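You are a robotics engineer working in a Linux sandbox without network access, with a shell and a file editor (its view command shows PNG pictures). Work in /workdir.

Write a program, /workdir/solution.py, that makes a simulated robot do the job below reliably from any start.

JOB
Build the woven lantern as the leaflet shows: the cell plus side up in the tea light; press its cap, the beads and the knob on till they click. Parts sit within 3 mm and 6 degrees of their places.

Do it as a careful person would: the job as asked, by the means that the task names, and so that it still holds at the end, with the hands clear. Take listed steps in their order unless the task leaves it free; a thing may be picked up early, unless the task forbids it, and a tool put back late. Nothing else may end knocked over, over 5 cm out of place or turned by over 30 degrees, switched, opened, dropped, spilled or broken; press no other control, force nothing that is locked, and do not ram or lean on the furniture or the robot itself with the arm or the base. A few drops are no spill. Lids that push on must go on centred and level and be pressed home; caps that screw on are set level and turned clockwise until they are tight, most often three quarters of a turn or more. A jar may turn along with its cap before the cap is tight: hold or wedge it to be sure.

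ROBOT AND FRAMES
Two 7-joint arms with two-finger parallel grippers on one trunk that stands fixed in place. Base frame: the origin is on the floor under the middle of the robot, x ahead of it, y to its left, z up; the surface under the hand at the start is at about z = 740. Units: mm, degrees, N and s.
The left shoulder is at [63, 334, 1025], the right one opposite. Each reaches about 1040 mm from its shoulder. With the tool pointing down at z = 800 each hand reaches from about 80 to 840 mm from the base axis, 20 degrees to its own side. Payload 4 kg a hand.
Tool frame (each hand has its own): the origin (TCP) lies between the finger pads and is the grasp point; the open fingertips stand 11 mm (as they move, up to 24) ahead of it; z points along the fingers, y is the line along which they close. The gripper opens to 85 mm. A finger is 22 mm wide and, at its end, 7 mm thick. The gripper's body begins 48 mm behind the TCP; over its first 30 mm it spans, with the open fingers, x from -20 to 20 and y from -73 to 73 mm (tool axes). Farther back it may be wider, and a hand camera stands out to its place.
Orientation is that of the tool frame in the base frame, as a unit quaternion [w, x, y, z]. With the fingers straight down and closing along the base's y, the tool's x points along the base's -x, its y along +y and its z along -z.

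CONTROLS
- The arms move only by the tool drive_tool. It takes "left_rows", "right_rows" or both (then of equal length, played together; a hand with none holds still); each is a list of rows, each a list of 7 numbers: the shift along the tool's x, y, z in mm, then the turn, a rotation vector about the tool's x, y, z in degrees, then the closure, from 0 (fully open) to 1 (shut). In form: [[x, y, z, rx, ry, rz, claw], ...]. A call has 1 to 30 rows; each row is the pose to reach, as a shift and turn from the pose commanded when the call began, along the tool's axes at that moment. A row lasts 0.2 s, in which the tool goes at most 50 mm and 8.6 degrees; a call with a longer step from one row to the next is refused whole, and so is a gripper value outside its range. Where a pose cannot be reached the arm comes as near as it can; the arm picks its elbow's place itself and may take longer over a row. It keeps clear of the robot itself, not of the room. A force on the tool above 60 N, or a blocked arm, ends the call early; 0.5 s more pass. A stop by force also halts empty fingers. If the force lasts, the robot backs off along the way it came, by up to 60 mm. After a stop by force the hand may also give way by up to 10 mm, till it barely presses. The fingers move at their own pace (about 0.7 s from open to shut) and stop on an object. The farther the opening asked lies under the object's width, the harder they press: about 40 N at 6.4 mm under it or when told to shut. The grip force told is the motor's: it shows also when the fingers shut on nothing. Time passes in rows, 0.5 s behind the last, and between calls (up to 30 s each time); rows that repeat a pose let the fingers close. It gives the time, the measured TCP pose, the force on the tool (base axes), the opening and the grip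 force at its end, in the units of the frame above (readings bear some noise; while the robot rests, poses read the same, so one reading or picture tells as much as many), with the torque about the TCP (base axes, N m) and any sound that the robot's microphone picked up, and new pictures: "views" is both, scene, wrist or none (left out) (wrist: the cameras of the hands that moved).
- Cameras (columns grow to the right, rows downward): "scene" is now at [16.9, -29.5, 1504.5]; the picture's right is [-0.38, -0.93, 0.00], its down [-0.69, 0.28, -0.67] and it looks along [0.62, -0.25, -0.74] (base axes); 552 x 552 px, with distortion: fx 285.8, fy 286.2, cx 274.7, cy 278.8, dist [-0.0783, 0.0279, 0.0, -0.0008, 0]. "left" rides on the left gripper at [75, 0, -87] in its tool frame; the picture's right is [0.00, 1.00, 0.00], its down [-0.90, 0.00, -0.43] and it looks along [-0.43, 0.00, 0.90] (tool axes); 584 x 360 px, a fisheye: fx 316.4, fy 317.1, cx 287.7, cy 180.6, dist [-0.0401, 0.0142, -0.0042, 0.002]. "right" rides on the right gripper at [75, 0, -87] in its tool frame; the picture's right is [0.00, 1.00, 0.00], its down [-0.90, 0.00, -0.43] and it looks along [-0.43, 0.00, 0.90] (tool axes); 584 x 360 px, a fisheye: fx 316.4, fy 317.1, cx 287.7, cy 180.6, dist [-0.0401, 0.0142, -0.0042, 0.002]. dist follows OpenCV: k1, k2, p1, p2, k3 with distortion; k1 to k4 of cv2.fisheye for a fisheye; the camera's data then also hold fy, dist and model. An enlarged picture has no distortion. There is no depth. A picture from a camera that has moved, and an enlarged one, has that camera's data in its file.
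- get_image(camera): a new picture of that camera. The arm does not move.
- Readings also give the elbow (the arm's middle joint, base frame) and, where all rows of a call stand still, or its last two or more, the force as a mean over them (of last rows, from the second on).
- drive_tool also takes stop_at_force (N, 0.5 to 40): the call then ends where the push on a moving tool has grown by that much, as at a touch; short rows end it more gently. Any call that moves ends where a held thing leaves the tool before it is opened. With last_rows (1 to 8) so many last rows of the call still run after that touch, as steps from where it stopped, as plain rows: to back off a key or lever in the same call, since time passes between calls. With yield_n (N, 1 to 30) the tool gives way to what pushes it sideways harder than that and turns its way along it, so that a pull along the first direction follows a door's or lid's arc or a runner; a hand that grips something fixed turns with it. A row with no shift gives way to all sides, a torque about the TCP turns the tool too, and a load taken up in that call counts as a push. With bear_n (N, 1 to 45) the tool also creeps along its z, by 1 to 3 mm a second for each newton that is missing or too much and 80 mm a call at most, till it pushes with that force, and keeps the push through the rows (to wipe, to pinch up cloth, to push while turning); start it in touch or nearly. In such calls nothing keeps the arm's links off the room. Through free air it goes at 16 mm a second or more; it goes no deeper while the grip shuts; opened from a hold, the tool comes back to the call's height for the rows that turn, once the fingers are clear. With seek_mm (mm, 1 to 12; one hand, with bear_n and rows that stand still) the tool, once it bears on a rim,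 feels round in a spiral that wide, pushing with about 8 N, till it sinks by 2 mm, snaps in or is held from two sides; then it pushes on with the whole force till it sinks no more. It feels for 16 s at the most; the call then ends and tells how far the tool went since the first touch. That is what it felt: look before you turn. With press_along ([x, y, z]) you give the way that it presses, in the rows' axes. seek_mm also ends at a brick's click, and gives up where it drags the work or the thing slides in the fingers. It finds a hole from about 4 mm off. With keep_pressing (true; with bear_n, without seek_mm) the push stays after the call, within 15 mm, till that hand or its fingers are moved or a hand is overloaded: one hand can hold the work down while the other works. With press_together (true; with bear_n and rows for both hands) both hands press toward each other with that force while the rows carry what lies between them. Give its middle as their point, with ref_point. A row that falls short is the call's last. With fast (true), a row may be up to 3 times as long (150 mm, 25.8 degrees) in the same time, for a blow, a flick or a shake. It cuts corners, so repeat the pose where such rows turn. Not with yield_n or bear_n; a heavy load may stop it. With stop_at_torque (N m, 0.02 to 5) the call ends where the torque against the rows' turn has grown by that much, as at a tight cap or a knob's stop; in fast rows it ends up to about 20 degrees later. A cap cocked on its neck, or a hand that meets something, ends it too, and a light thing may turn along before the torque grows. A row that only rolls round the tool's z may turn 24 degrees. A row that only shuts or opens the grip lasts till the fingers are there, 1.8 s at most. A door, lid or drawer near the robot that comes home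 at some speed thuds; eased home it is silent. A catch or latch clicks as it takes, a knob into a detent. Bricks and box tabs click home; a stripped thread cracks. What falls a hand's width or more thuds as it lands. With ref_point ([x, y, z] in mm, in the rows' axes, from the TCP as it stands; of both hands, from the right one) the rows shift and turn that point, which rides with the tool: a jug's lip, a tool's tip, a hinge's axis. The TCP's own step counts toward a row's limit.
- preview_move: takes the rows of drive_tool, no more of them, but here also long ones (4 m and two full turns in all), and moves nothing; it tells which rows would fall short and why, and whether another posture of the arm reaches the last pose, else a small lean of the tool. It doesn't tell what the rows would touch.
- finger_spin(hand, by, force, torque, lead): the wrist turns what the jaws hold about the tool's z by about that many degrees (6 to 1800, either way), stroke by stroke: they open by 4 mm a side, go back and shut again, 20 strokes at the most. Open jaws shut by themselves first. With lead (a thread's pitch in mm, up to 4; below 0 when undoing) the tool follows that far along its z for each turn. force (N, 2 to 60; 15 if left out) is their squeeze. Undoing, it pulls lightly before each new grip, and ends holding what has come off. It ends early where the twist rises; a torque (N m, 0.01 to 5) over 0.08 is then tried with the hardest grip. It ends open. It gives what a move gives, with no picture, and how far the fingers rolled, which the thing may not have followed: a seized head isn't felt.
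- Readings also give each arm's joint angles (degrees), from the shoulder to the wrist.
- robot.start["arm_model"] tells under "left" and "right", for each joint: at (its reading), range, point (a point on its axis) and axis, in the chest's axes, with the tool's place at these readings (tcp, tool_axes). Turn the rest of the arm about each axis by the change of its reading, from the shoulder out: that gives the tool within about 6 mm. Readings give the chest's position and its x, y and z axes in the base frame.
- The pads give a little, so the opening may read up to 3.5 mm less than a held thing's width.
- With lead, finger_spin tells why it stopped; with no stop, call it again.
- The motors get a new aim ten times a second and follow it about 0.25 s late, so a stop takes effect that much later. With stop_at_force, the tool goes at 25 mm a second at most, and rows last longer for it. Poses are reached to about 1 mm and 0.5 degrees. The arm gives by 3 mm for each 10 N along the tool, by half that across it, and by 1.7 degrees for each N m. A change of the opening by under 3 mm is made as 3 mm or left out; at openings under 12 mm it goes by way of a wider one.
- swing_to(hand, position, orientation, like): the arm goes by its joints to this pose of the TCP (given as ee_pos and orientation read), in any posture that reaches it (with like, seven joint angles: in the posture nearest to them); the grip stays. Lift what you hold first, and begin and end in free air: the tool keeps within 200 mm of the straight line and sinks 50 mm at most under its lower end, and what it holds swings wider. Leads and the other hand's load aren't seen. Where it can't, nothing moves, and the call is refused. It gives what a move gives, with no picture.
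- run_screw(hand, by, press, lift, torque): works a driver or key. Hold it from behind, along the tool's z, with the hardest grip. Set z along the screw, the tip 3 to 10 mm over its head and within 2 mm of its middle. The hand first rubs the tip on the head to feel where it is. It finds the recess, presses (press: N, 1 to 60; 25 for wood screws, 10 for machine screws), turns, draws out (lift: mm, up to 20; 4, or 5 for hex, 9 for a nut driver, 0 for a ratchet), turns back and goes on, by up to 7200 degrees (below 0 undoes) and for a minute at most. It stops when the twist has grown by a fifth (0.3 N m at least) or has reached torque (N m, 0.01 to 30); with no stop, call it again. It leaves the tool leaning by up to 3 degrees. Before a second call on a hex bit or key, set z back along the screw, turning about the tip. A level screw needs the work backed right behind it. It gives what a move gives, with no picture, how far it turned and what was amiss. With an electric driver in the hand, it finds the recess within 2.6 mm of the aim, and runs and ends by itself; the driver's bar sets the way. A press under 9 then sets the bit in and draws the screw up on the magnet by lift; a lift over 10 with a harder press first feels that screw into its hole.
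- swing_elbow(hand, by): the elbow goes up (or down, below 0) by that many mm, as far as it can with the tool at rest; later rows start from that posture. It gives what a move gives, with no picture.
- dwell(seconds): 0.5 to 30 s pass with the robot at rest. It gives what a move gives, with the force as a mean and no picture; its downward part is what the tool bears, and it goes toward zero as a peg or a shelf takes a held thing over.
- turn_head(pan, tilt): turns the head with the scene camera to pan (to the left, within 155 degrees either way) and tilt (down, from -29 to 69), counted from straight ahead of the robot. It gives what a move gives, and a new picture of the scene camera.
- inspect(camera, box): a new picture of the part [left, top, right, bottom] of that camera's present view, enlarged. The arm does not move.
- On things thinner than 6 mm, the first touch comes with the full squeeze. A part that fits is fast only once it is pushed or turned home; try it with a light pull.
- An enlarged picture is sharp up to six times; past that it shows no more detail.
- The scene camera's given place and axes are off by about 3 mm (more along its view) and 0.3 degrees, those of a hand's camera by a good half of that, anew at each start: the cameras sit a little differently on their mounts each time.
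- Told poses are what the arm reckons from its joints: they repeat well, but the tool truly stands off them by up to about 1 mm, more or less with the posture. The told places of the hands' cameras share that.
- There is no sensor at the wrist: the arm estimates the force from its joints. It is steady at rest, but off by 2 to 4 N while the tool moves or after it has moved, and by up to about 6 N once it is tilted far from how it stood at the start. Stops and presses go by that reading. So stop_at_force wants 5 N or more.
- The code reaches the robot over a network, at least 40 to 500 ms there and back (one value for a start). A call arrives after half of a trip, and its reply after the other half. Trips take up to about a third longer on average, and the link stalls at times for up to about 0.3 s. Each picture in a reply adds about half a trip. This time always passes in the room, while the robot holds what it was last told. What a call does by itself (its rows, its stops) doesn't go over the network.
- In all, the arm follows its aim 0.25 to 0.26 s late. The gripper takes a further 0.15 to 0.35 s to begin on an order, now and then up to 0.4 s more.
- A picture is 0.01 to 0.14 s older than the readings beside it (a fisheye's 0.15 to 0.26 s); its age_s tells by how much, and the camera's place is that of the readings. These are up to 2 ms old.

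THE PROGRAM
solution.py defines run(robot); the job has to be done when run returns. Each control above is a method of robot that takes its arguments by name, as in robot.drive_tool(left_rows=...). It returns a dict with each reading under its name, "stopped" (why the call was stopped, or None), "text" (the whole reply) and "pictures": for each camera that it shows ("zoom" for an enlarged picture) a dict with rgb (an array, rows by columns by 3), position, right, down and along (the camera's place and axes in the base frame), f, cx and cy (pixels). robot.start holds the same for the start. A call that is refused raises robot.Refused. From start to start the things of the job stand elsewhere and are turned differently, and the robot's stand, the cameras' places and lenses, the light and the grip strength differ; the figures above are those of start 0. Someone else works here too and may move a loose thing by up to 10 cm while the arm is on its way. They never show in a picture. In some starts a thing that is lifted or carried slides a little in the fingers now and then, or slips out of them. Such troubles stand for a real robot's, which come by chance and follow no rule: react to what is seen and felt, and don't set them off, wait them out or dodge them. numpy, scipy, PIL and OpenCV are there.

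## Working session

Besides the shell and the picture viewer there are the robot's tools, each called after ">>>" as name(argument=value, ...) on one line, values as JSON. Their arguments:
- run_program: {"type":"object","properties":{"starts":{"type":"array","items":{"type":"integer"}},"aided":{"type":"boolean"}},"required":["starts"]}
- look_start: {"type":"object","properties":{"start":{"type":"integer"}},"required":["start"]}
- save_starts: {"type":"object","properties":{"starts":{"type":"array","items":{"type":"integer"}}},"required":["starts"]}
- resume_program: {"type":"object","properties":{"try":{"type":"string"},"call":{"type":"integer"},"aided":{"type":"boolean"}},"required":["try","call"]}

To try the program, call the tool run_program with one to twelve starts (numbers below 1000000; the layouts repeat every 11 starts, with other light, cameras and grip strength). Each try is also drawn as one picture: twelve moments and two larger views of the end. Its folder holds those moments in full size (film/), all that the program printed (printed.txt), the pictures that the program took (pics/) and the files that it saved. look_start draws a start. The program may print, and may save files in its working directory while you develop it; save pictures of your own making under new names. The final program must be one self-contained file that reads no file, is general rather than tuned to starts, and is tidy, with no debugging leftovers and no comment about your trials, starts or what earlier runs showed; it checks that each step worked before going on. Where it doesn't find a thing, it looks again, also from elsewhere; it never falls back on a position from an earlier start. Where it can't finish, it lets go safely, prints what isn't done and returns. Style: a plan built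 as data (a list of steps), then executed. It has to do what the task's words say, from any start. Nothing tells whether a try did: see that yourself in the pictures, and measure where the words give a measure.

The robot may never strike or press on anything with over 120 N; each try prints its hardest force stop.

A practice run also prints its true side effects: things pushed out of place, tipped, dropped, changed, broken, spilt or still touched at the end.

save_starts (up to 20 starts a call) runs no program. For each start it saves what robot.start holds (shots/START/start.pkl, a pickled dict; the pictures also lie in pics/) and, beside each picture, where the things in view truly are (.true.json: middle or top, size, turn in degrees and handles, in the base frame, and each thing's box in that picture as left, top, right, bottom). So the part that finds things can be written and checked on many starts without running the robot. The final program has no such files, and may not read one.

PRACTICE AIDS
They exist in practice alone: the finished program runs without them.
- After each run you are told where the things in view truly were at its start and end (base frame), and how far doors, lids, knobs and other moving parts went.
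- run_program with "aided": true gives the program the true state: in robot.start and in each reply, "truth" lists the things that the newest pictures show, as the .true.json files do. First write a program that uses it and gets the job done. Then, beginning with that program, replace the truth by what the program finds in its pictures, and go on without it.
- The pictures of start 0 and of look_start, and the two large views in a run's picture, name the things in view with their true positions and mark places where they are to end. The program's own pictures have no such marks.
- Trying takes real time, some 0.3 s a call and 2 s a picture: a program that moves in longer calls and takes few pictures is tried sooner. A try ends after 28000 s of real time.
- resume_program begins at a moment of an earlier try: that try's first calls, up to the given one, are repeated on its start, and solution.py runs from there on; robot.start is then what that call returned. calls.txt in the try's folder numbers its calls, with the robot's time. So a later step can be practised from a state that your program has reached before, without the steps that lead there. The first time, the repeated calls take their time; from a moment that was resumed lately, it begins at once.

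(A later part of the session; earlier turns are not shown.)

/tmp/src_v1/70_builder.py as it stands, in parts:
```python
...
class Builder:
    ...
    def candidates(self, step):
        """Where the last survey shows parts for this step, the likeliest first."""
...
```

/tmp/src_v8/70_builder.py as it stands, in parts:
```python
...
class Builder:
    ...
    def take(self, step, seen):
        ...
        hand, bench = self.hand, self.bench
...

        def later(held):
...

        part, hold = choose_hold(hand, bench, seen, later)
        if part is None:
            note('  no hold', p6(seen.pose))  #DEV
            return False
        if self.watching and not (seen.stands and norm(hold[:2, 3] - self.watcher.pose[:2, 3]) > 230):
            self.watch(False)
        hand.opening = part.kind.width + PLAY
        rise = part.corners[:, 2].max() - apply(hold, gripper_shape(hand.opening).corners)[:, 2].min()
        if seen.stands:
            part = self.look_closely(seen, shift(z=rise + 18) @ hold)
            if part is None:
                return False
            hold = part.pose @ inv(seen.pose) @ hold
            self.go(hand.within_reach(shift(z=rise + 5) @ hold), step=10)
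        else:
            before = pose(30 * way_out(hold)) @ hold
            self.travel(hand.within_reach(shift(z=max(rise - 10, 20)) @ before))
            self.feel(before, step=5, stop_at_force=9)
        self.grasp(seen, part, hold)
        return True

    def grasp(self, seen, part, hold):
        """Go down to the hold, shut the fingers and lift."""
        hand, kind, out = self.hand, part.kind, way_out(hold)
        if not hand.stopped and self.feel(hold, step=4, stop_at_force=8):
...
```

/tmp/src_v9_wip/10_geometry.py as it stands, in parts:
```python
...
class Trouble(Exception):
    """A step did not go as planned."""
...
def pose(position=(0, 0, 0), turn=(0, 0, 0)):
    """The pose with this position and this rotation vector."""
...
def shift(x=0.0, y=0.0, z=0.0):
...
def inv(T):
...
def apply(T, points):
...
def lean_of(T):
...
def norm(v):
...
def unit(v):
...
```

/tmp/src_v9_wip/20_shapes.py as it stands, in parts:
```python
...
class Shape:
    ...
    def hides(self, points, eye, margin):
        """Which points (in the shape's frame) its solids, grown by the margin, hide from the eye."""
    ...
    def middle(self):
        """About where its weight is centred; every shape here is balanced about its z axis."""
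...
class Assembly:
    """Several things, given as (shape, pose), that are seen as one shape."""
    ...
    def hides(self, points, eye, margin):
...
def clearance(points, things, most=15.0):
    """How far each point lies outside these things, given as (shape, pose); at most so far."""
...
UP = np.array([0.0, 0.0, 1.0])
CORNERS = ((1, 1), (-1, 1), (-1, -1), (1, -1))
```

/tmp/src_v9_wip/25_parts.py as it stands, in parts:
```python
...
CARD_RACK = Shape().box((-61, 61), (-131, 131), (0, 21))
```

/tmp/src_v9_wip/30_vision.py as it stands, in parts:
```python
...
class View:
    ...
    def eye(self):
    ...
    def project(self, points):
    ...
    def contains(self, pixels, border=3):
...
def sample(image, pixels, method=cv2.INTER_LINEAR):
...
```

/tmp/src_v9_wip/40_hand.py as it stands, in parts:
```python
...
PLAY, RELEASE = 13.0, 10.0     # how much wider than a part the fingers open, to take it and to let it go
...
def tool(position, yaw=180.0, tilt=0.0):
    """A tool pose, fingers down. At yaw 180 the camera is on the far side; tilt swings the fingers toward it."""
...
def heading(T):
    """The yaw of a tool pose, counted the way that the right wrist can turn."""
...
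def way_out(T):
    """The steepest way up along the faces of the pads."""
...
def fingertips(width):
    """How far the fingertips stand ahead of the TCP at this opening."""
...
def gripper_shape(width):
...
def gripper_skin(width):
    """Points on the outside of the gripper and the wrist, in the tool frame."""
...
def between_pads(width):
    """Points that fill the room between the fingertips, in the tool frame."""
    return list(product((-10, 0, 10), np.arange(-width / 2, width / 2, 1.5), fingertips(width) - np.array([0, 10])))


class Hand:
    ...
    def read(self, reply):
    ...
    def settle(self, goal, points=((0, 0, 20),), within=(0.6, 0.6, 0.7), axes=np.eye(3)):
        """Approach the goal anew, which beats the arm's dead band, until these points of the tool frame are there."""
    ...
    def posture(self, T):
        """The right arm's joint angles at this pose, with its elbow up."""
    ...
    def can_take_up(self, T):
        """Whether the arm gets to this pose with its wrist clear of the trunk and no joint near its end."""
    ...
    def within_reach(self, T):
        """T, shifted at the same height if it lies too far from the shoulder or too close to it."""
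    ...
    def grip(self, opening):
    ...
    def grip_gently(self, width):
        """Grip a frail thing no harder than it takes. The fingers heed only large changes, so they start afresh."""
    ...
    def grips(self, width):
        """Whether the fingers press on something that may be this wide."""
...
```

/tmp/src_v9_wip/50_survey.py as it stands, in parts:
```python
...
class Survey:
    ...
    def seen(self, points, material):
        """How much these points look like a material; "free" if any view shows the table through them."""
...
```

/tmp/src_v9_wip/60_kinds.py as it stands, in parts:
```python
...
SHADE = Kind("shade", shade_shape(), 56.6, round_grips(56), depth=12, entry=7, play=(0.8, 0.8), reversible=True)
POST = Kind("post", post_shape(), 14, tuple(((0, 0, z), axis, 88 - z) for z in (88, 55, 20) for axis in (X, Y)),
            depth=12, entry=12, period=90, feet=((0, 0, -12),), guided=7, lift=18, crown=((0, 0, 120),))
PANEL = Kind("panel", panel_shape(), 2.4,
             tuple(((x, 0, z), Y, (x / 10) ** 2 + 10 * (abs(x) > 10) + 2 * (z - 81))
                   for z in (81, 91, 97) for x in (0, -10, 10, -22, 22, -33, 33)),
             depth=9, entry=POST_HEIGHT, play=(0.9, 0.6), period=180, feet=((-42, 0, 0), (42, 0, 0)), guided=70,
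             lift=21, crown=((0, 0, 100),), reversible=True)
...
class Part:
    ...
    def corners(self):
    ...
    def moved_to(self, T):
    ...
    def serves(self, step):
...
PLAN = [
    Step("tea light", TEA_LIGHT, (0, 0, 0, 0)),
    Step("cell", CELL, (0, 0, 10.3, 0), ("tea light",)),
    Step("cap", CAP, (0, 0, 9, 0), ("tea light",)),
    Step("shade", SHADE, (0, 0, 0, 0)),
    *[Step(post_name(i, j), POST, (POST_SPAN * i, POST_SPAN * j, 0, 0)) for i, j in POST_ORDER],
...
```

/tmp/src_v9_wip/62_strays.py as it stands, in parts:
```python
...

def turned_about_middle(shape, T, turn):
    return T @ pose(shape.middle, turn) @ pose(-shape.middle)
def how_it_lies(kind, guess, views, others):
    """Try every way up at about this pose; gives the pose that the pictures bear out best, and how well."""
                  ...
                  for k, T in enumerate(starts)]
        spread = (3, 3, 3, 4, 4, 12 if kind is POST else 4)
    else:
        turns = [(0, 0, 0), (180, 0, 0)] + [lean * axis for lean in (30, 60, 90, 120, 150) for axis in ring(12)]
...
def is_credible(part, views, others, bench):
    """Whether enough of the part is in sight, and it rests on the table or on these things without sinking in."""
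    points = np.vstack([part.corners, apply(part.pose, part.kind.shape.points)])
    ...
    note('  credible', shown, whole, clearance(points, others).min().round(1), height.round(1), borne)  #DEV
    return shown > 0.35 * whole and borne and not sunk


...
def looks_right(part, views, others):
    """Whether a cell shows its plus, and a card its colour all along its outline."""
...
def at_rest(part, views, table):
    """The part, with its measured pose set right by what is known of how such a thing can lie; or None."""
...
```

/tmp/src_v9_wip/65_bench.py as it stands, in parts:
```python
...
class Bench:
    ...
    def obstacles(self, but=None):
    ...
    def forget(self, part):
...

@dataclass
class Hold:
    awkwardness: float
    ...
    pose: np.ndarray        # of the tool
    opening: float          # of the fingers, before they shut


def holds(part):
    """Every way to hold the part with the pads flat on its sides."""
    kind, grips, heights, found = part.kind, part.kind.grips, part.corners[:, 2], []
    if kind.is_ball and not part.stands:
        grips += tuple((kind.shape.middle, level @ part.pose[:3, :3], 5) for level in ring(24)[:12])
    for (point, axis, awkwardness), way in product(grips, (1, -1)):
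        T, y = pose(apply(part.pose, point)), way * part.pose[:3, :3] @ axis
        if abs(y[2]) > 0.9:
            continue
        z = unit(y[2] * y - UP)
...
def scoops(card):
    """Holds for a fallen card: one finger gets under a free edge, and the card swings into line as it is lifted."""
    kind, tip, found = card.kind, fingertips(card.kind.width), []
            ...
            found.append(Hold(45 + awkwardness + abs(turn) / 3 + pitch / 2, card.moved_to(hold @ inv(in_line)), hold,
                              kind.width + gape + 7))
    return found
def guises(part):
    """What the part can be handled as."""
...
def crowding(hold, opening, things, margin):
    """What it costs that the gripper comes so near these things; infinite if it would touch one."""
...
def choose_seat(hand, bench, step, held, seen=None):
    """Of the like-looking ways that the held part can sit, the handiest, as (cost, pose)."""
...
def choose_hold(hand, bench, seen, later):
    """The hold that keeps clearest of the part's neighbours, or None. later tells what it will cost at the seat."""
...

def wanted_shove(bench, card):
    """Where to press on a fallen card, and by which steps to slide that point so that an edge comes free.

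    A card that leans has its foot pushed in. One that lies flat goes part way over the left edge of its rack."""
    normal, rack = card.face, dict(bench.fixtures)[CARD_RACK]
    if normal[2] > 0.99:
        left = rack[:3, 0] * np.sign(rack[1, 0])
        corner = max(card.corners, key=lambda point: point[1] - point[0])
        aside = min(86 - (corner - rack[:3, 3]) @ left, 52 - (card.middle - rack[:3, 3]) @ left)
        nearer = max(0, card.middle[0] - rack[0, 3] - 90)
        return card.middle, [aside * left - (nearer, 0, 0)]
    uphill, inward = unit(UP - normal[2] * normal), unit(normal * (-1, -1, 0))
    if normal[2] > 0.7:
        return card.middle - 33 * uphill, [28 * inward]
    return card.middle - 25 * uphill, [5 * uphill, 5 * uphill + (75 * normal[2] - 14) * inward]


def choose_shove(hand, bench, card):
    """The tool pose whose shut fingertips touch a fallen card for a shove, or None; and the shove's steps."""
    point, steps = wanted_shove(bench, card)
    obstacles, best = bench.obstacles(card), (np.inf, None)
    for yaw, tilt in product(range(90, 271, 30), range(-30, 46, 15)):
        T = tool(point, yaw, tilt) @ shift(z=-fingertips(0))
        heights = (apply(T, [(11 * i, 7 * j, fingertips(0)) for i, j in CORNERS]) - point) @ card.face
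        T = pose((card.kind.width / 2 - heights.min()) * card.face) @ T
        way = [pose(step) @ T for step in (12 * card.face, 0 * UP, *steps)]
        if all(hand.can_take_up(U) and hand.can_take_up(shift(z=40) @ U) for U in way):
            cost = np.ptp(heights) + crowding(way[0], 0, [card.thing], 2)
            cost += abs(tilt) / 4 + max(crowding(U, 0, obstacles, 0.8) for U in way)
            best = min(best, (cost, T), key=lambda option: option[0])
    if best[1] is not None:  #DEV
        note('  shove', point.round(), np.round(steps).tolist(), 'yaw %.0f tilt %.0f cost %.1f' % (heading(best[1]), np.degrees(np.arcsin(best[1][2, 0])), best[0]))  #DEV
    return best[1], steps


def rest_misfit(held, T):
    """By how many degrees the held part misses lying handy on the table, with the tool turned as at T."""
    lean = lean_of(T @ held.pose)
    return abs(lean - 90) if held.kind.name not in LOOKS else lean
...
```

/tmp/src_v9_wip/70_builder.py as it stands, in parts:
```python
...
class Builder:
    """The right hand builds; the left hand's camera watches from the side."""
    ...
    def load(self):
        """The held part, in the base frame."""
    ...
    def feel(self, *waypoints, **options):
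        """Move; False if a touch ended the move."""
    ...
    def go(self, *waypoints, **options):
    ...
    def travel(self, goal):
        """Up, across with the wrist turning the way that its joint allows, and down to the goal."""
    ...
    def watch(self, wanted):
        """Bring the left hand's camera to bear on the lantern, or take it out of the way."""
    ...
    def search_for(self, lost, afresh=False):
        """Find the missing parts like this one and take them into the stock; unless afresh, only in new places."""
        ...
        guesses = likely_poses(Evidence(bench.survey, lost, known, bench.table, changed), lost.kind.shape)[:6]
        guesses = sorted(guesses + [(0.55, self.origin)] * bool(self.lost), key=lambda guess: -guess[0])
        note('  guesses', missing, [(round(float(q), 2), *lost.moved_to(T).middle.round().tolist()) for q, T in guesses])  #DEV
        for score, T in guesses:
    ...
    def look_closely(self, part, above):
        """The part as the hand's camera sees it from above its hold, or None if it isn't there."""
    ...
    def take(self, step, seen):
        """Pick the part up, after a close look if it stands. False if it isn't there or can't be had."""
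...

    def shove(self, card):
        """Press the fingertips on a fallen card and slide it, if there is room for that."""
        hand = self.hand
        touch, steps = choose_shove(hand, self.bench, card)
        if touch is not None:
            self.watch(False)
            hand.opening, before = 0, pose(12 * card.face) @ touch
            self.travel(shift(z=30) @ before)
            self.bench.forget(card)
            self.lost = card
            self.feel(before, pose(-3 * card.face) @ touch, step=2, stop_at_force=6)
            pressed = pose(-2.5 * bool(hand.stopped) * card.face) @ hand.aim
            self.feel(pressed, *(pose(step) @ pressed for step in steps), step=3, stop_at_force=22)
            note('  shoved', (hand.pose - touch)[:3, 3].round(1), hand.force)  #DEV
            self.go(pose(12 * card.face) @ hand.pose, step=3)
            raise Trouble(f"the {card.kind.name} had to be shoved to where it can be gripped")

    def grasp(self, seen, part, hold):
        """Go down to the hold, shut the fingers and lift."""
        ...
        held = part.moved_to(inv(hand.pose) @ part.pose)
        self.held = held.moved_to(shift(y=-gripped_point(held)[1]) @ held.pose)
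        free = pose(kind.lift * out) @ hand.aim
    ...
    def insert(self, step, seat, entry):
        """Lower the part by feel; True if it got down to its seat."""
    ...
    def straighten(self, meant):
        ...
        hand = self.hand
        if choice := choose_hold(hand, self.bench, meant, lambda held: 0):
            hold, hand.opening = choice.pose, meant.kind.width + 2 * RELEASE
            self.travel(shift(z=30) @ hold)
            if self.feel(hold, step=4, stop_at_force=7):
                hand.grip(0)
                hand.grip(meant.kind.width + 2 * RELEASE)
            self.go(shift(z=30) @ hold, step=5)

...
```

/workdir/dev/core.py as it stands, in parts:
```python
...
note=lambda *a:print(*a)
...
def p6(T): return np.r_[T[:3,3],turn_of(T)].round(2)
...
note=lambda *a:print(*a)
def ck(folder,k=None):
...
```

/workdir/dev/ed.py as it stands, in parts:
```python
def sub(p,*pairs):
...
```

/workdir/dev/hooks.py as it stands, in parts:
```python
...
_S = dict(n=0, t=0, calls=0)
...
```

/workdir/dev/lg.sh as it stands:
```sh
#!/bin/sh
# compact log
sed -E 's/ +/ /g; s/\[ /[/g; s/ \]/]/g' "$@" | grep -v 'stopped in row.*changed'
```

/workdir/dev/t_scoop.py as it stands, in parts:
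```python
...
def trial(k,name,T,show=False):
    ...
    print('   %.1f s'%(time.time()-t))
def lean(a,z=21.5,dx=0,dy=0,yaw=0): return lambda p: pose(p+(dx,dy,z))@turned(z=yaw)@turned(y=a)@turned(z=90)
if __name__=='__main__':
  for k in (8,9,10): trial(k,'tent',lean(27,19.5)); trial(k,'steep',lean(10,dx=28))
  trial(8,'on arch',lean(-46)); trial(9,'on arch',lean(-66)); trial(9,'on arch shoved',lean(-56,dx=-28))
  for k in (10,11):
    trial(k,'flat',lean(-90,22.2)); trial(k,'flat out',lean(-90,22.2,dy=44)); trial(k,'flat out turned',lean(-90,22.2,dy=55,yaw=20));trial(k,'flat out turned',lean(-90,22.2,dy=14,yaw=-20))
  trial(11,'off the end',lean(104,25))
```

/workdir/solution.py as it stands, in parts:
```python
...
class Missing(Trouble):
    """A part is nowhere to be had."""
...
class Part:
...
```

```bash
cd /workdir && for d in runs/0[1-4]*; do if grep -q -E "(panel|arch).*(slipped|left the)" $d/printed.txt 2>/dev/null && ! grep -q DROP $d/log.txt 2>/dev/null; then echo "== $d: $(grep -E 'slipped|left the' $d/printed.txt | head -3 | tr '\n' ';' | cut -c1-150) || $(tail -1 $d/printed.txt | cut -c1-60)"; grep -A0 -E "left the tool at" $d/log.txt 2>/dev/null | cut -c1-120| head -3; fi; done; ls runs | wc -l; cat dev/rec.sh
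```

```text
== runs/018_start1: shade: the arm stopped on its way (stopped in row 2 (right hand): the held thing left the tool; the commanded pose is now the measured one);far panel: || Stopped: the far panel could not be fitted
== runs/047_start200: right panel: the panel has slipped out of the fingers; || Not done: right panel, left panel, near panel, frame, bead o
== runs/047_start203: right panel: the panel has slipped out of the fingers; || The lantern is built.
150
#!/bin/sh
for f in "$@"; do echo "== $f"; dev/lg.sh runs/$f/log.txt | grep -E "${PAT:-DROP|examined|TRUE|hold.*(tilt -?[3-9][0-9]|cost [0-9]{3}|cost [3-9][0-9])|no hold|rest |TROUBLE|unwound|short by}" | sed -E 's/array//g; s/right hand out of reach, approached as far as the arm can//' | cut -c1-${W:-150} | head -${N:-40}; done
```

```bash
cd /workdir && for d in runs/0[1-4]*; do if [ -f $d/printed.txt ] && ! grep -q DROP $d/log.txt 2>/dev/null && grep -q -E "slipped|left the" $d/printed.txt; then echo "$d: $(grep -E 'slipped|left the' $d/printed.txt | cut -d: -f1 | tr '\n' ';' | cut -c1-100) || $(tail -1 $d/printed.txt | cut -c1-40)"; fi; done; ls runs | tr '\n' ' ' | sed 's/_start/:/g' | cut -c1-1600
```

```text
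runs/012_start1: Stopped; || Stopped: the arm stopped on its way (sto
runs/012_start5: Stopped; || Stopped: the arm stopped on its way (sto
runs/016_start5: cell; || Stopped: the cell could not be fitted
runs/018_start1: shade;far panel; || Stopped: the far panel could not be fitt
runs/018_start4: frame; || frame: the frame has slipped out of the 
runs/020_start24: shade; || Stopped: the near panel could not be fit
runs/020_start6: shade; || Stopped: the shade could not be fitted
runs/031_start8: cell; || Stopped: the cell could not be fitted
runs/033_start31: near right post; || The lantern is built.
runs/035_start50: frame; || The lantern is built.
runs/037_start51: bead on the far left post; || Not done: bead on the near left post, re
runs/038_start58: near right post; || Not done: near right post, far left post
runs/044_start106: tea light; || The lantern is built.
runs/047_start200: right panel; || Not done: right panel, left panel, near 
runs/047_start202: bead on the far right post;bead on the far right post; || The lantern is built.
runs/047_start203: right panel; || The lantern is built.
runs/048_start200: 409.0 [662.9, -627.7, 988.2] [-0.4, 0.4, 0.9] 0.0 29.3 stopped in row 4 (right hand); ||     [([618.0, -629.0, 781.0], 68), ([708
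002:0 003:0 004:0 005:0 006:11 006:12 006:13 006:14 006:15 006:16 006:17 006:18 006:19 006:20 006:21 006:5 007:0 008:0 009:0 010:0 011:0 012:0 012:1 012:2 012:3 012:4 012:5 013:0 014:0 015:2 016:2 016:5 017:2 017:5 018:0 018:1 018:10 018:3 018:4 018:6 018:7 018:8 018:9 019:8 020:1 020:10 020:22 020:23 020:24 020:25 020:6 020:8 021:6 022:6 023:6 024:24 025:24 026:24 027:24 028:0 028:1 028:3 028:5 029:0 029:1 029:2 029:3 029:4 029:5 030:0 030:2 030:4 030:5 030:6 030:7 031:10 031:11 031:12 031:13 031:8 031:9 032:14 032:15 032:16 032:17 033:26 033:27 033:28 033:29 033:30 033:31 033:32 033:33 033:34 033:35 033:36 034:30 035:37 035:38 035:39 035:45 035:48 035:49 035:50 036:0 036:1 036:2 036:3 036:5 036:7 037:38 037:51 037:52 037:53 037:54 037:55 037:56 038:51 038:57 038:58 038:59 038:60 038:61 038:62 044:102 044:106 044:144 044:147 044:157 044:169 044:62 045:102 046:102 047:200 047:201 047:202 047:203 047:204 047:205 047:206 048:200 049:200 049:201 049:203 050:0 050:1 050:2 050:3 050:4 050:5 
```

```bash
cd /workdir && cat dev/ed.py && python3 - <<'EOF'
import sys; sys.path.insert(0,'dev')
from ed import sub
sub('src/62_strays.py','''def turned_about_middle(''','''def weave(columns, rows):
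    """The middles of a panel's 7 by 9 woven squares, or the 6 by 8 crossings between them."""
    return np.array([(10 * (i - (columns - 1) / 2), 0, 50 + 9.56 * (j - (rows - 1) / 2))
                     for j in range(rows) for i in range(columns)])


def woven_poses(views, known):
    """The poses of the panels, other than the known ones, whose whole weave is in one of these pictures."""
    panels = [apply(T, shape.middle) for shape, T in known if shape is PANEL.shape]
    for view in views:
        zoom = 2 if view.model else 1
        image = cv2.resize(255 - view.rgb.min(axis=2), None, fx=zoom, fy=zoom, interpolation=cv2.INTER_CUBIC)
        for _ in range(4):
            found, pixels = cv2.findChessboardCornersSB(image, (6, 8))
            if not found:
                break
            cv2.fillConvexPoly(image, cv2.convexHull(pixels.astype(np.int32)), 200)
            rays = ((pixels + 0.5) / zoom - 0.5 - view.centre) / view.focal
            if view.model:
                rays = cv2.fisheye.undistortPoints(rays, np.eye(3), np.array(view.dist, float))
            _, turn, place = cv2.solvePnP(weave(6, 8), rays, np.eye(3), None)
            T = view.camera @ pose(place.ravel(), np.degrees(turn.ravel()))
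            if all(norm(apply(T, PANEL.shape.middle) - middle) > 12 for middle in panels):
                yield T


def shows_weave(panel, view, others):
    """Whether the picture has light and dark squares where the panel's weave should be."""
    points = apply(panel.pose, weave(7, 9))
    pixels = view.project(points)
    shown = np.flatnonzero(view.contains(pixels) & ~Assembly([*others, *view.fingers]).hides(points, view.eye, 0.3))
    tones = sample(view.rgb.min(axis=2), pixels[None])[0]
    return len(shown) > 20 and abs(np.corrcoef(tones[shown], shown % 2)[0, 1]) > 0.6


def turned_about_middle(''')
sub('src/62_strays.py','''        spread = (3, 3, 3, 4, 4, 12 if kind is POST else 4)
''','''        starts += woven_poses(views, others) if kind is PANEL else []
        spread = (3, 3, 3, 4, 4, 12 if kind is POST else 4)
''')
sub('src/62_strays.py','''    return shown > 0.35 * whole and borne and not sunk
''','''    if shown < 0.35 * whole or sunk or not borne or (part.colour and not looks_right(part, views, others)):
        return False
    return part.kind is not PANEL or any(shows_weave(part, view, others) for view in views)
''')
sub('src/62_strays.py','''    """Whether enough of the part is in sight, and it rests on the table or on these things without sinking in."""''','''    """Whether the part is in sight, has its looks, and rests on the table or on these things without sinking in."""''')
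sub('src/70_builder.py','''        guesses = sorted(guesses + [(0.55, self.origin)] * bool(self.lost), key=lambda guess: -guess[0])
''','''        if lost.kind is PANEL:
            guesses += [(0.9, T) for T in woven_poses(bench.survey.views, known)]
        guesses = sorted(guesses + [(0.55, self.origin)] * bool(self.lost), key=lambda guess: -guess[0])
''')
sub('src/40_hand.py','''    """Points that fill the room between the fingertips, in the tool frame."""
    return list(product((-10, 0, 10), np.arange(-width / 2, width / 2, 1.5), fingertips(width) - np.array([0, 10])))''','''    """Points that fill the room between the pads, in the tool frame."""
    return list(product((-10, 0, 10), np.arange(-width / 2, width / 2, 1.5), fingertips(width) - np.arange(0, 38, 9)))''')
sub('src/65_bench.py','''    opening: float          # of the fingers, before they shut
''','''    opening: float          # of the fingers, before they shut
    pitch: float = 0.0      # by how many degrees a fallen card lies askew between them

    def raising(self):
        """The tool's poses and openings that raise such a card about its far edge, into line with the fingers."""
        angles, width = np.radians(np.linspace(self.pitch, 0, int(abs(self.pitch) / 12) + 1)), self.part.kind.width
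        length, spare = 1.5 * self.part.radius, self.opening - width - SCOOP_PLAY
        for angle in angles[1:]:
            gape = spare * np.tan(angle) / np.tan(angles[0])
            across = length * (np.sin(angles[0]) - np.sin(angle)) + np.sign(self.pitch) * (gape - spare) / 2
            yield self.pose @ shift(0, across, length * (np.cos(angles[0]) - np.cos(angle))), width + gape + SCOOP_PLAY
''')
sub('src/65_bench.py','''@dataclass
class Hold:''','''SCOOP_PLAY = 7.0


@dataclass
class Hold:''')
sub('src/65_bench.py','''                              kind.width + gape + 7))''','''                              kind.width + gape + SCOOP_PLAY, up * pitch))''')
sub('src/65_bench.py','''one finger gets under a free edge, and the card swings into line as it is lifted.''','''the fingers come down more steeply than it lies, one of them past a free edge.''')
EOF
grep -n "def take(" -A72 src/70_builder.py | grep -n "choice\|hold" | head -50
```

```text
def sub(p,*pairs):
    s=open(p).read()
    for a,b in zip(pairs[::2],pairs[1::2]):
        if isinstance(a,tuple):
            i=s.index(a[0]); j=s.index(a[1],i) if a[1] else len(s); s=s[:i]+b+s[j:]
        else:
            assert a in s,a; s=s.replace(a,b)
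    open(p,'w').write(s)
10:245-        choice = choose_hold(hand, bench, seen, later)
11:246-        if choice is None:
12:247-            note('  no hold', p6(seen.pose))  #DEV
16:251-        part, hold = choice.part, choice.pose
17:252-        if self.watching and not (seen.stands and norm(hold[:2, 3] - self.watcher.pose[:2, 3]) > 230):
19:254-        hand.opening = choice.opening
20:255-        rise = part.corners[:, 2].max() - apply(hold, gripper_shape(hand.opening).corners)[:, 2].min()
22:257-            part = self.look_closely(seen, shift(z=rise + 18) @ hold)
25:260-            hold = part.pose @ inv(seen.pose) @ hold
26:261-            self.go(hand.within_reach(shift(z=rise + 5) @ hold), step=10)
28:263-            before = pose(30 * way_out(hold)) @ hold
31:266-        self.grasp(seen, part, hold)
51:286-    def grasp(self, seen, part, hold):
52:287-        """Go down to the hold, shut the fingers and lift."""
53:288-        hand, kind, out, opening = self.hand, part.kind, way_out(hold), self.hand.opening
55:290-        if not hand.stopped and self.feel(hold, step=4, stop_at_force=8):
56:291-            hand.settle(hold, within=0.6)
58:293-            self.feel(shift(z=-6) @ hold, step=1, stop_at_force=6)
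60:295-            growth = (fingertips(kind.width) - fingertips(hand.opening)) * -hold[2, 2]
62:297-        if norm(hand.pose[:3, 3] - hold[:3, 3]) < 5:
64:299-        note('  gripped', hand.width, hand.squeeze, hand.force, p6(inv(hold) @ hand.pose)[:3])  #DEV
```

```bash
cd /workdir && python3 - <<'EOF'
import sys; sys.path.insert(0,'dev')
from ed import sub
sub('src/65_bench.py',('SCOOP_PLAY = 7.0','def holds('),'''@dataclass
class Hold:
    awkwardness: float
    part: Part              # as it is then taken to be
    pose: np.ndarray        # of the tool
    opening: float          # of the fingers, before they shut
    pitch: float = 0.0      # by how many degrees a fallen card lies askew between them
    depth: float = 0.0      # how far behind the fingertips its edge then is

    def raising(self):
        """The tool's poses and openings that raise such a card about its far edge, into line with the fingers."""
        angles = np.radians(np.linspace(self.pitch, 0, int(abs(self.pitch) / 12)))
        length, gapes = 1.5 * self.part.radius, self.depth * np.tan(angles)
        shifts = np.column_stack([0 * angles, gapes / 2 - length * np.sin(angles), -length * np.cos(angles)])
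        return [(self.pose @ pose(step - shifts[0]), max(12, self.part.kind.width + abs(gape)))
                for step, gape in zip(shifts, gapes)]


''','''kind.width + gape + SCOOP_PLAY, up * pitch))''','''kind.width + gape + 7, up * pitch, tip - edge))''')
sub('src/70_builder.py',('''        choice = choose_hold(hand, bench, seen, later)''','''    def shove('''),'''        hold = choose_hold(hand, bench, seen, later)
        if hold is None:
            note('  no hold', p6(seen.pose))  #DEV
            if seen.kind is PANEL and seen.middle[2] > bench.table + 6 and not seen.stands:
                self.shove(seen)
            return False
        if self.watching and not (seen.stands and norm(hold.pose[:2, 3] - self.watcher.pose[:2, 3]) > 230):
            self.watch(False)
        hand.opening = hold.opening
        rise = hold.part.corners[:, 2].max() - apply(hold.pose, gripper_shape(hand.opening).corners)[:, 2].min()
        if seen.stands:
            part = self.look_closely(seen, shift(z=rise + 18) @ hold.pose)
            if part is None:
                return False
            hold = replace(hold, part=part, pose=part.pose @ inv(seen.pose) @ hold.pose)
            self.go(hand.within_reach(shift(z=rise + 5) @ hold.pose), step=10)
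        else:
            before = pose(30 * way_out(hold.pose)) @ hold.pose
            self.travel(hand.within_reach(shift(z=max(rise - 10, 20)) @ before))
            self.feel(before, step=5, stop_at_force=9)
        self.grasp(seen, hold)
        return True

''',('''    def grasp(self, seen, part, hold):''','''        self.held = held.moved_to(shift(y='''),'''    def grasp(self, seen, hold):
        """Go down to the hold, shut the fingers and lift."""
        hand, part, kind, out = self.hand, hold.part, hold.part.kind, way_out(hold.pose)
        most = hold.opening - 2 if kind.is_card and not seen.stands else kind.width + 2 + 2 * kind.is_ball
        if not hand.stopped and self.feel(hold.pose, step=4, stop_at_force=8):
            hand.settle(hold.pose, within=0.6)
        if not (hand.stopped or part.stands) and np.ptp(part.corners[:, 2]) < 7:
            self.feel(shift(z=-6) @ hold.pose, step=1, stop_at_force=6)
        if hand.stopped:
            growth = (fingertips(kind.width) - fingertips(hand.opening)) * -hold.pose[2, 2]
            self.go(shift(z=growth + 0.4) @ hand.pose)
        if norm(hand.pose[:3, 3] - hold.pose[:3, 3]) < 5:
            for T, hand.opening in hold.raising():
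                self.feel(T, step=5, stop_at_force=12)
                part = part.moved_to(T @ inv(hold.pose) @ hold.part.pose)
            hand.grip_gently(kind.width) if kind is SHADE else hand.grip(0)
        note('  gripped', hand.width, hand.squeeze, hand.force, p6(inv(hold.pose) @ hand.pose)[:3])  #DEV
        self.bench.forget(seen)
        self.origin = part.pose
        if not (hand.grips(kind.width) and kind.width - 4.5 < hand.width < most):
            self.lost = seen
            hand.grip(hold.opening)
            self.go(pose(25 * out) @ hand.aim, step=5)
            raise Trouble(f"the fingers have missed the {kind.name}")
        held = part.moved_to(inv(hand.pose) @ part.pose)
''','''        if choice := choose_hold(hand, self.bench, meant, lambda held: 0):
            hold, hand.opening = choice.pose, meant.kind.width + 2 * RELEASE
            self.travel(shift(z=30) @ hold)
            if self.feel(hold, step=4, stop_at_force=7):
                hand.grip(0)
                hand.grip(meant.kind.width + 2 * RELEASE)
            self.go(shift(z=30) @ hold, step=5)''','''        if hold := choose_hold(hand, self.bench, meant, lambda held: 0):
            hand.opening = meant.kind.width + 2 * RELEASE
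            self.travel(shift(z=30) @ hold.pose)
            if self.feel(hold.pose, step=4, stop_at_force=7):
                hand.grip(0)
                hand.grip(meant.kind.width + 2 * RELEASE)
            self.go(shift(z=30) @ hold.pose, step=5)''')
EOF
cat > dev/t_find.py <<'EOF'
exec(open('/workdir/dev/core.py').read())
cv2.setNumThreads(1)
for a in sys.argv[1:]:
    s,n=a.split(':'); d='/workdir/runs/'+(s if '_' in s else '050_start'+s); n=int(n)
    b=ck(d,'lost%d'%n); bench,hand=b.bench,b.hand; tr=json.load(open(f'{d}/true{n}.json'))
    exs=sorted(int(f.split('ex')[-1][:-4]) for f in glob.glob(d+'/ex*.pkl')); prev=max([0]+[k for k in (int(f.split('lost')[-1][:-4]) for f in glob.glob(d+'/lost*.pkl')) if k<n])
    e=[k for k in exs if prev<k<=n][0]
    guess,views,others,table=ck(d,'ex%d'%e)
    T,q=how_it_lies(guess.kind,guess.pose,views,others); part=guess.moved_to(T)
    print('==',a,[(t['centre'],t['tilt']) for t in tr],part.middle.round(1),round(lean_of(T)),round(q,2),is_credible(part,views,others,bench))
    card=at_rest(part,views,table)
    bench.stock=[p for p in bench.stock if p.stands]+[card]
    step=[s for s in PLAN if s.name not in bench.built and card.serves(s)][0]
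    t=time.time()
    h=choose_hold(hand,bench,card,lambda held: choose_seat(hand,bench,step,held,card)[0])
    if h: print('  pitch',h.pitch,[(p6(T)[:3].round().tolist(),round(o)) for T,o in h.raising()])
    else: choose_shove(hand,bench,card)
    print('  %.0f s'%(time.time()-t))
EOF
python3 dev/t_find.py 0:170 0:250 1:203 2:412 0:552 > /tmp/a.txt 2>&1 & python3 dev/t_find.py 4:176 5:171 5:510 0:642 1:531 > /tmp/b.txt 2>&1; wait; cat /tmp/a.txt /tmp/b.txt | grep -v -E "^  (credible|colour)" | cut -c1-250
```

```text
== 0:170 [([616.0, -621.0, 801.0], 11)] [ 617.1 -621.   801.1] 170 0.81 True
  hold [ 618.02 -629.88  751.48   -8.81    7.14   89.62] yaw 90 tilt 0 roll -1 cost 3.6 w 15 [-0. -0. 81.] in plane 10
  pitch 0.0 []
  3 s
== 0:250 [([618.0, -628.0, 781.0], 68)] [ 618.8 -628.4  780.2] 112 0.8 True
  shove [ 650. -628.  768.] [[-28.0, -1.0, 0.0]] yaw 180 tilt -0 cost 8.3
  52 s
== 1:203 [([585.0, -678.0, 798.0], 42)] [ 584.1 -677.6  798.9] 139 0.82 True
  hold [ 617.15 -677.62  760.83   32.    -32.12  -85.69] yaw 90 tilt 0 roll -41 cost 30.8 w 15 [ 0.  0. 81.] in plane 0
  pitch 0.0 []
  2 s
== 2:412 [([618.0, -627.0, 781.0], 68)] [ 618.  -627.   780.1] 68 0.91 True
  shove [ 649. -626.  768.] [[-28.0, -1.0, 0.0]] yaw 90 tilt -0 cost 5.4
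  24 s
== 0:552 [([629.0, -585.0, 763.0], 90)] [ 630.  -585.1  763. ] 90 0.9 True
  hold [ 579.61 -586.59  763.21   68.6    70.76   70.36] yaw 92 tilt 0 roll -30 cost 175.7 w 41 [-33.  -0.  91.] in plane 0
  pitch -60.0 [([589.0, -553.0, 776.0], 34), ([587.0, -553.0, 798.0], 20), ([593.0, -553.0, 819.0], 13), ([606.0, -553.0, 837.0], 12), ([624.0, -552.0, 851.0], 12)]
  6 s
== 4:176 [([599.0, -627.0, 793.0], 53)] [ 599.1 -627.   792.1] 53 0.77 True
  hold [ 638.62 -627.08  762.15   41.06  -41.35  -82.75] yaw 93 tilt -3 roll -53 cost 66.6 w 15 [10. -0. 91.] in plane 5
  pitch 0.0 []
  4 s
== 5:171 [([585.0, -628.0, 798.0], 42)] [ 585.  -628.9  798.4] 41 0.86 True
  hold [ 617.66 -628.94  760.99   32.09  -32.26  -85.69] yaw 90 tilt 0 roll -41 cost 30.2 w 15 [ 0. -0. 81.] in plane 0
  pitch 0.0 []
  2 s
== 5:510 [] [ 664.  -627.1  794.6] 2 0.91 True
  8 s
== 0:642 [([697.0, -564.0, 762.0], 90)] [ 698.2 -564.7  762.5] 90 0.82 True
  18 s
== 1:531 [([669.0, -608.0, 759.0], 90)] [ 668.9 -606.7  759. ] 90 0.93 True
  shove [ 668. -577.  745.] [[-0.0, -28.0, 0.0]] yaw 90 tilt -15 cost 27.6
  6 s
```

```bash
cd /workdir && cat > /tmp/t5.py <<'EOF'
exec(open('/workdir/dev/core.py').read())
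from collections import Counter
s,n=sys.argv[1].split(':'); d='/workdir/runs/050_start'+s
b=ck(d,'lost'+n); bench,hand=b.bench,b.hand
card=bench.stock[-1]; print(card.middle,lean_of(card.pose))
step=[s for s in PLAN if s.name not in bench.built and card.serves(s)][0]
obst=bench.obstacles(card); C=Counter(); rows=[]
for h in [h for g in guises(card) for h in scoops(g) if h.pitch%10==0 and h.pose[2,2]<-.3]:
    T=h.pose
    if clearance(apply(T,between_pads(h.opening)),obst).min()<0: C['between']+=1; continue
    if crowding(T,h.opening,obst,.8)==np.inf: C['crowd']+=1; continue
    reach=hand.can_take_up(T); seat=choose_seat(hand,bench,step,h.part.moved_to(inv(T)@h.part.pose),card)[0] if reach else -1
    R=inv(h.part.pose)@T
    rows.append((reach,round(seat,1) ,'pitch',h.pitch,'grip',apply(R,(0,0,15.3)).round().tolist(),'inplane',round(180-lean_of(R)),'steep',round(lean_of(T)-90),'head',round(heading(T)),hand.posture(T)[4:].round().tolist()))
print(C,len(rows))
for r in sorted(rows,key=lambda r:(-r[0],-r[9]))[:30]: print(*r)
EOF
python3 /tmp/t5.py 2:412 > /tmp/a.txt 2>&1 & python3 /tmp/t5.py 0:839 > /tmp/b.txt 2>&1; wait; cat /tmp/a.txt; head -14 /tmp/b.txt
```

```text
[ 618.18 -627.03  780.31] 67.96482748960159
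Counter({'between': 2752, 'crowd': 104}) 0
[ 697.58 -564.77  761.74] 89.74540623072669
Counter({'between': 1952, 'crowd': 751}) 69
Traceback (most recent call last):
  File "/tmp/t5.py", line 16, in <module>
    for r in sorted(rows,key=lambda r:(-r[0],-r[9]))[:30]: print(*r)
             ~~~~~~^^^^^^^^^^^^^^^^^^^^^^^^^^^^^^^^^
  File "/tmp/t5.py", line 16, in <lambda>
    for r in sorted(rows,key=lambda r:(-r[0],-r[9]))[:30]: print(*r)
                                       ^^^^^
TypeError: The numpy boolean negative, the `-` operator, is not supported, use the `~` operator or the logical_not function instead.
```

```bash
cd /workdir && python3 - <<'EOF'
import sys; sys.path.insert(0,'dev')
from ed import sub
sub('src/65_bench.py',('def wanted_shove(','def rest_misfit('),'''def wanted_shove(bench, card):
    """How to slide a fallen card so that a corner comes free: the point to touch, the normal there, and the shift.

    On its rack it goes toward the rack's left edge, under the fingertips if it lies flat. Else its foot is pushed in."""
    rack, face = dict(bench.fixtures)[CARD_RACK], card.face
    left = rack[:3, 0] * np.sign(rack[1, 0])
    room = 52 - (card.middle - rack[:3, 3]) @ left
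    if face[2] > 0.99:
        corner = max(card.corners, key=lambda point: point[1] - point[0])
        aside, nearer = min(86 - (corner - rack[:3, 3]) @ left, room), max(0, card.middle[0] - rack[0, 3] - 90)
        return card.middle + card.kind.width / 2 * face, face, aside * left - (nearer, 0, 0)
    uphill, inward = unit(UP - face[2] * face), unit(face * (-1, -1, 0))
    foot = card.middle + ((card.corners - card.middle) @ uphill).min() * uphill
    if foot[2] < bench.table + 10:
        return np.array([*foot[:2], bench.table + 0.7]), -inward, (75 * face[2] - 14) / 2 * inward
    along = np.cross(UP, inward) * np.sign(inward[0])
    edge = foot + 45 * face[2] * uphill + ((card.corners - foot) @ along).min() * along
    return edge - 4 * UP, -along, min(27, room) * along


def choose_shove(hand, bench, card, point, normal, slide):
    """The handiest tool pose whose shut fingertips touch a fallen card for this shove, or None."""
    obstacles, best = bench.obstacles(card), (np.inf, None)
    for yaw, tilt in product(range(90, 271, 15), range(-30, 46, 15)):
        T = tool(point, yaw, tilt) @ shift(z=-fingertips(0))
        tips = apply(T, [(11 * i, 7 * j, fingertips(0)) for i, j in CORNERS]) - point
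        T = pose(-(tips @ normal).min() * normal + (normal[2] - 1) * tips[:, 2].min() * UP) @ T
        way = [pose(step) @ T for step in (12 * normal, 0 * UP, slide)]
        if all(hand.can_take_up(U) and hand.can_take_up(shift(z=40) @ U) for U in way):
            cost = np.ptp(tips @ normal) + crowding(way[0], 0, [card.thing], 2)
            cost += abs(tilt) / 4 + max(crowding(U, 0, obstacles, 0.8) for U in way)
            best = min(best, (cost, T), key=lambda option: option[0])
    if best[1] is not None:  #DEV
        note('  shove', point.round(), slide.round(), 'yaw %.0f tilt %.0f cost %.1f' % (heading(best[1]), np.degrees(np.arcsin(best[1][2, 0])), best[0]))  #DEV
    return best[1]


''')
sub('src/70_builder.py',('    def shove(','    def grasp('),'''    def shove(self, card):
        """Slide a fallen card with the shut fingertips, if there is room for that."""
        hand, (point, normal, slide) = self.hand, wanted_shove(self.bench, card)
        touch = choose_shove(hand, self.bench, card, point, normal, slide)
        if touch is not None:
            self.watch(False)
            hand.opening, before = 0, pose(12 * normal) @ touch
            self.travel(shift(z=30) @ before)
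            self.bench.forget(card)
            self.lost = card
            self.feel(before, pose(-3 * normal) @ touch, step=2, stop_at_force=6)
            pressed = pose(-2.5 * bool(hand.stopped) * normal) @ hand.aim
            self.feel(pressed, pose(slide) @ pressed, step=3, stop_at_force=8 + 14 * normal[2])
            note('  shoved', (hand.pose - touch)[:3, 3].round(1), hand.force)  #DEV
            self.go(pose(12 * normal) @ hand.pose, step=3)
            raise Trouble(f"the {card.kind.name} had to be shoved to where it can be gripped")

''')
sub('dev/t_find.py','choose_shove(hand,bench,card)','choose_shove(hand,bench,card,*wanted_shove(bench,card))')
sub('dev/t_scoop.py',("    h=choose_hold","def lean("),'''    for _ in range(3):
        h=None if show else choose_hold(hand,bench,card,later); show=False
        if h: print('   own clearance',clearance(apply(h.pose,gripper_skin(h.opening)),[card.thing]).min().round(1),'steep %.0f'%(lean_of(h.pose)-90),'pitch',h.pitch); break
        w=wanted_shove(bench,card)
        if choose_shove(hand,bench,card,*w) is None: print('   no shove',np.round(w,1).tolist()); break
        card.pose=pose(w[2]-3*w[1]*(1,1,0))@card.pose
    print('   %.1f s'%(time.time()-t))
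''',("if __name__",None),'''if __name__=='__main__':
  if sys.argv[1]=='a':
    for k in (8,9,10): trial(k,'tent',lean(27,21),True)
  else:
    trial(9,'wedge',lean(-68),True)
    trial(9,'flat',lean(-90,22.2,dx=15),True)
    trial(11,'off the end',lean(104,25))
    trial(11,'off the end',lean(104,25,dx=-15))
''')
EOF
python3 dev/t_scoop.py a > /tmp/a.txt 2>&1 & python3 dev/t_scoop.py b > /tmp/b.txt 2>&1; wait; cat /tmp/a.txt /tmp/b.txt
```

```text
== 8 tent [ 641. -629.  805.]
  shove [ 628. -671.  775.] [ 0. 27. -0.] yaw 180 tilt 15 cost 22.4
  hold [ 618.5  -598.7   761.09   21.17   21.17   88.18] yaw 90 tilt -0 roll 7 cost 121.2 w 20 [33.  0. 81.] in plane 0
   own clearance 2.8 steep 83 pitch 20.0
   50.7 s
== 9 tent [ 687. -629.  805.]
  shove [ 674. -671.  775.] [ 0. 27. -0.] yaw 180 tilt 15 cost 22.4
  hold [ 664.5  -598.7   761.09   21.17   21.17   88.18] yaw 90 tilt -0 roll 2 cost 122.4 w 22 [33.  0. 81.] in plane 0
   own clearance 2.7 steep 88 pitch 25.0
   28.0 s
== 10 tent [ 733. -629.  805.]
  shove [ 720. -671.  775.] [ 0. 27. -0.] yaw 180 tilt 15 cost 22.4
  hold [ 710.5  -598.7   761.09   21.17   21.17   88.18] yaw 270 tilt -0 roll 8 cost 127.5 w 29 [33.  0. 81.] in plane 0
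   own clearance 2.7 steep 82 pitch -35.0
   29.1 s
== 9 wedge [ 619. -629.  780.]
  shove [ 626. -671.  773.] [ 0. 27. -0.] yaw 180 tilt -0 cost 18.7
  hold [ 664.5  -598.7   761.59  -52.82  -52.82   78.31] yaw 76 tilt 6 roll -4 cost 110.5 w 76 [22.  0. 81.] in plane 15
   own clearance 3.9 steep 83 pitch -65.0
   18.7 s
== 9 flat [ 630. -629.  762.]
  shove [ 630. -629.  763.] [ 0. 44.  0.] yaw 225 tilt -0 cost 7.6
  shove [ 630. -585.  763.] [0. 0. 0.] yaw 225 tilt -0 cost 7.6
  shove [ 630. -585.  763.] [0. 0. 0.] yaw 225 tilt -0 cost 7.6
   16.4 s
== 11 off the end [ 805. -629.  753.]
   no shove [[853.5, -628.7, 740.8], [1.0, 0.0, -0.0], [-29.4, -0.0, 0.0]]
   13.0 s
== 11 off the end [ 790. -629.  753.]
   no shove [[838.5, -628.7, 740.8], [1.0, 0.0, -0.0], [-29.4, -0.0, 0.0]]
   11.5 s
```

```bash
cd /workdir && python3 - <<'EOF'
import sys; sys.path.insert(0,'dev')
from ed import sub
sub('src/70_builder.py','''        if touch is not None:
            self.watch(False)''','''        if touch is not None and norm(slide) > 4:
            self.watch(False)''')
EOF
cat >> dev/x_drop.py <<'EOF'
_attempt0 = Builder.attempt
def _attempt(self, step):
    _S[step.name] = _S.get(step.name, 0) + 1
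    if _S[step.name] > 5: raise Missing('enough')
    return _attempt0(self, step)
def _fetch(self, step):
    for looked in range(2):
        if looked:
            self.bench.stock = [part for part in self.bench.stock if not part.serves(step)]
            self.search_for(Part(step.kind, np.eye(4), step.colour))
        for part in self.bench.candidates(step, self.hand.shoulder)[:4]:
            self.bench.passed_over.append((part.kind, part.middle[:2]))
            if self.take(step, part): return
    raise Missing('none')
Builder.attempt, Builder.fetch = _attempt, _fetch
EOF
dev/build.sh dev/hooks.py dev/x_drop.py; python3 dev/undef.py solution.py | grep -v "unused"
```

```text
(no output)
```

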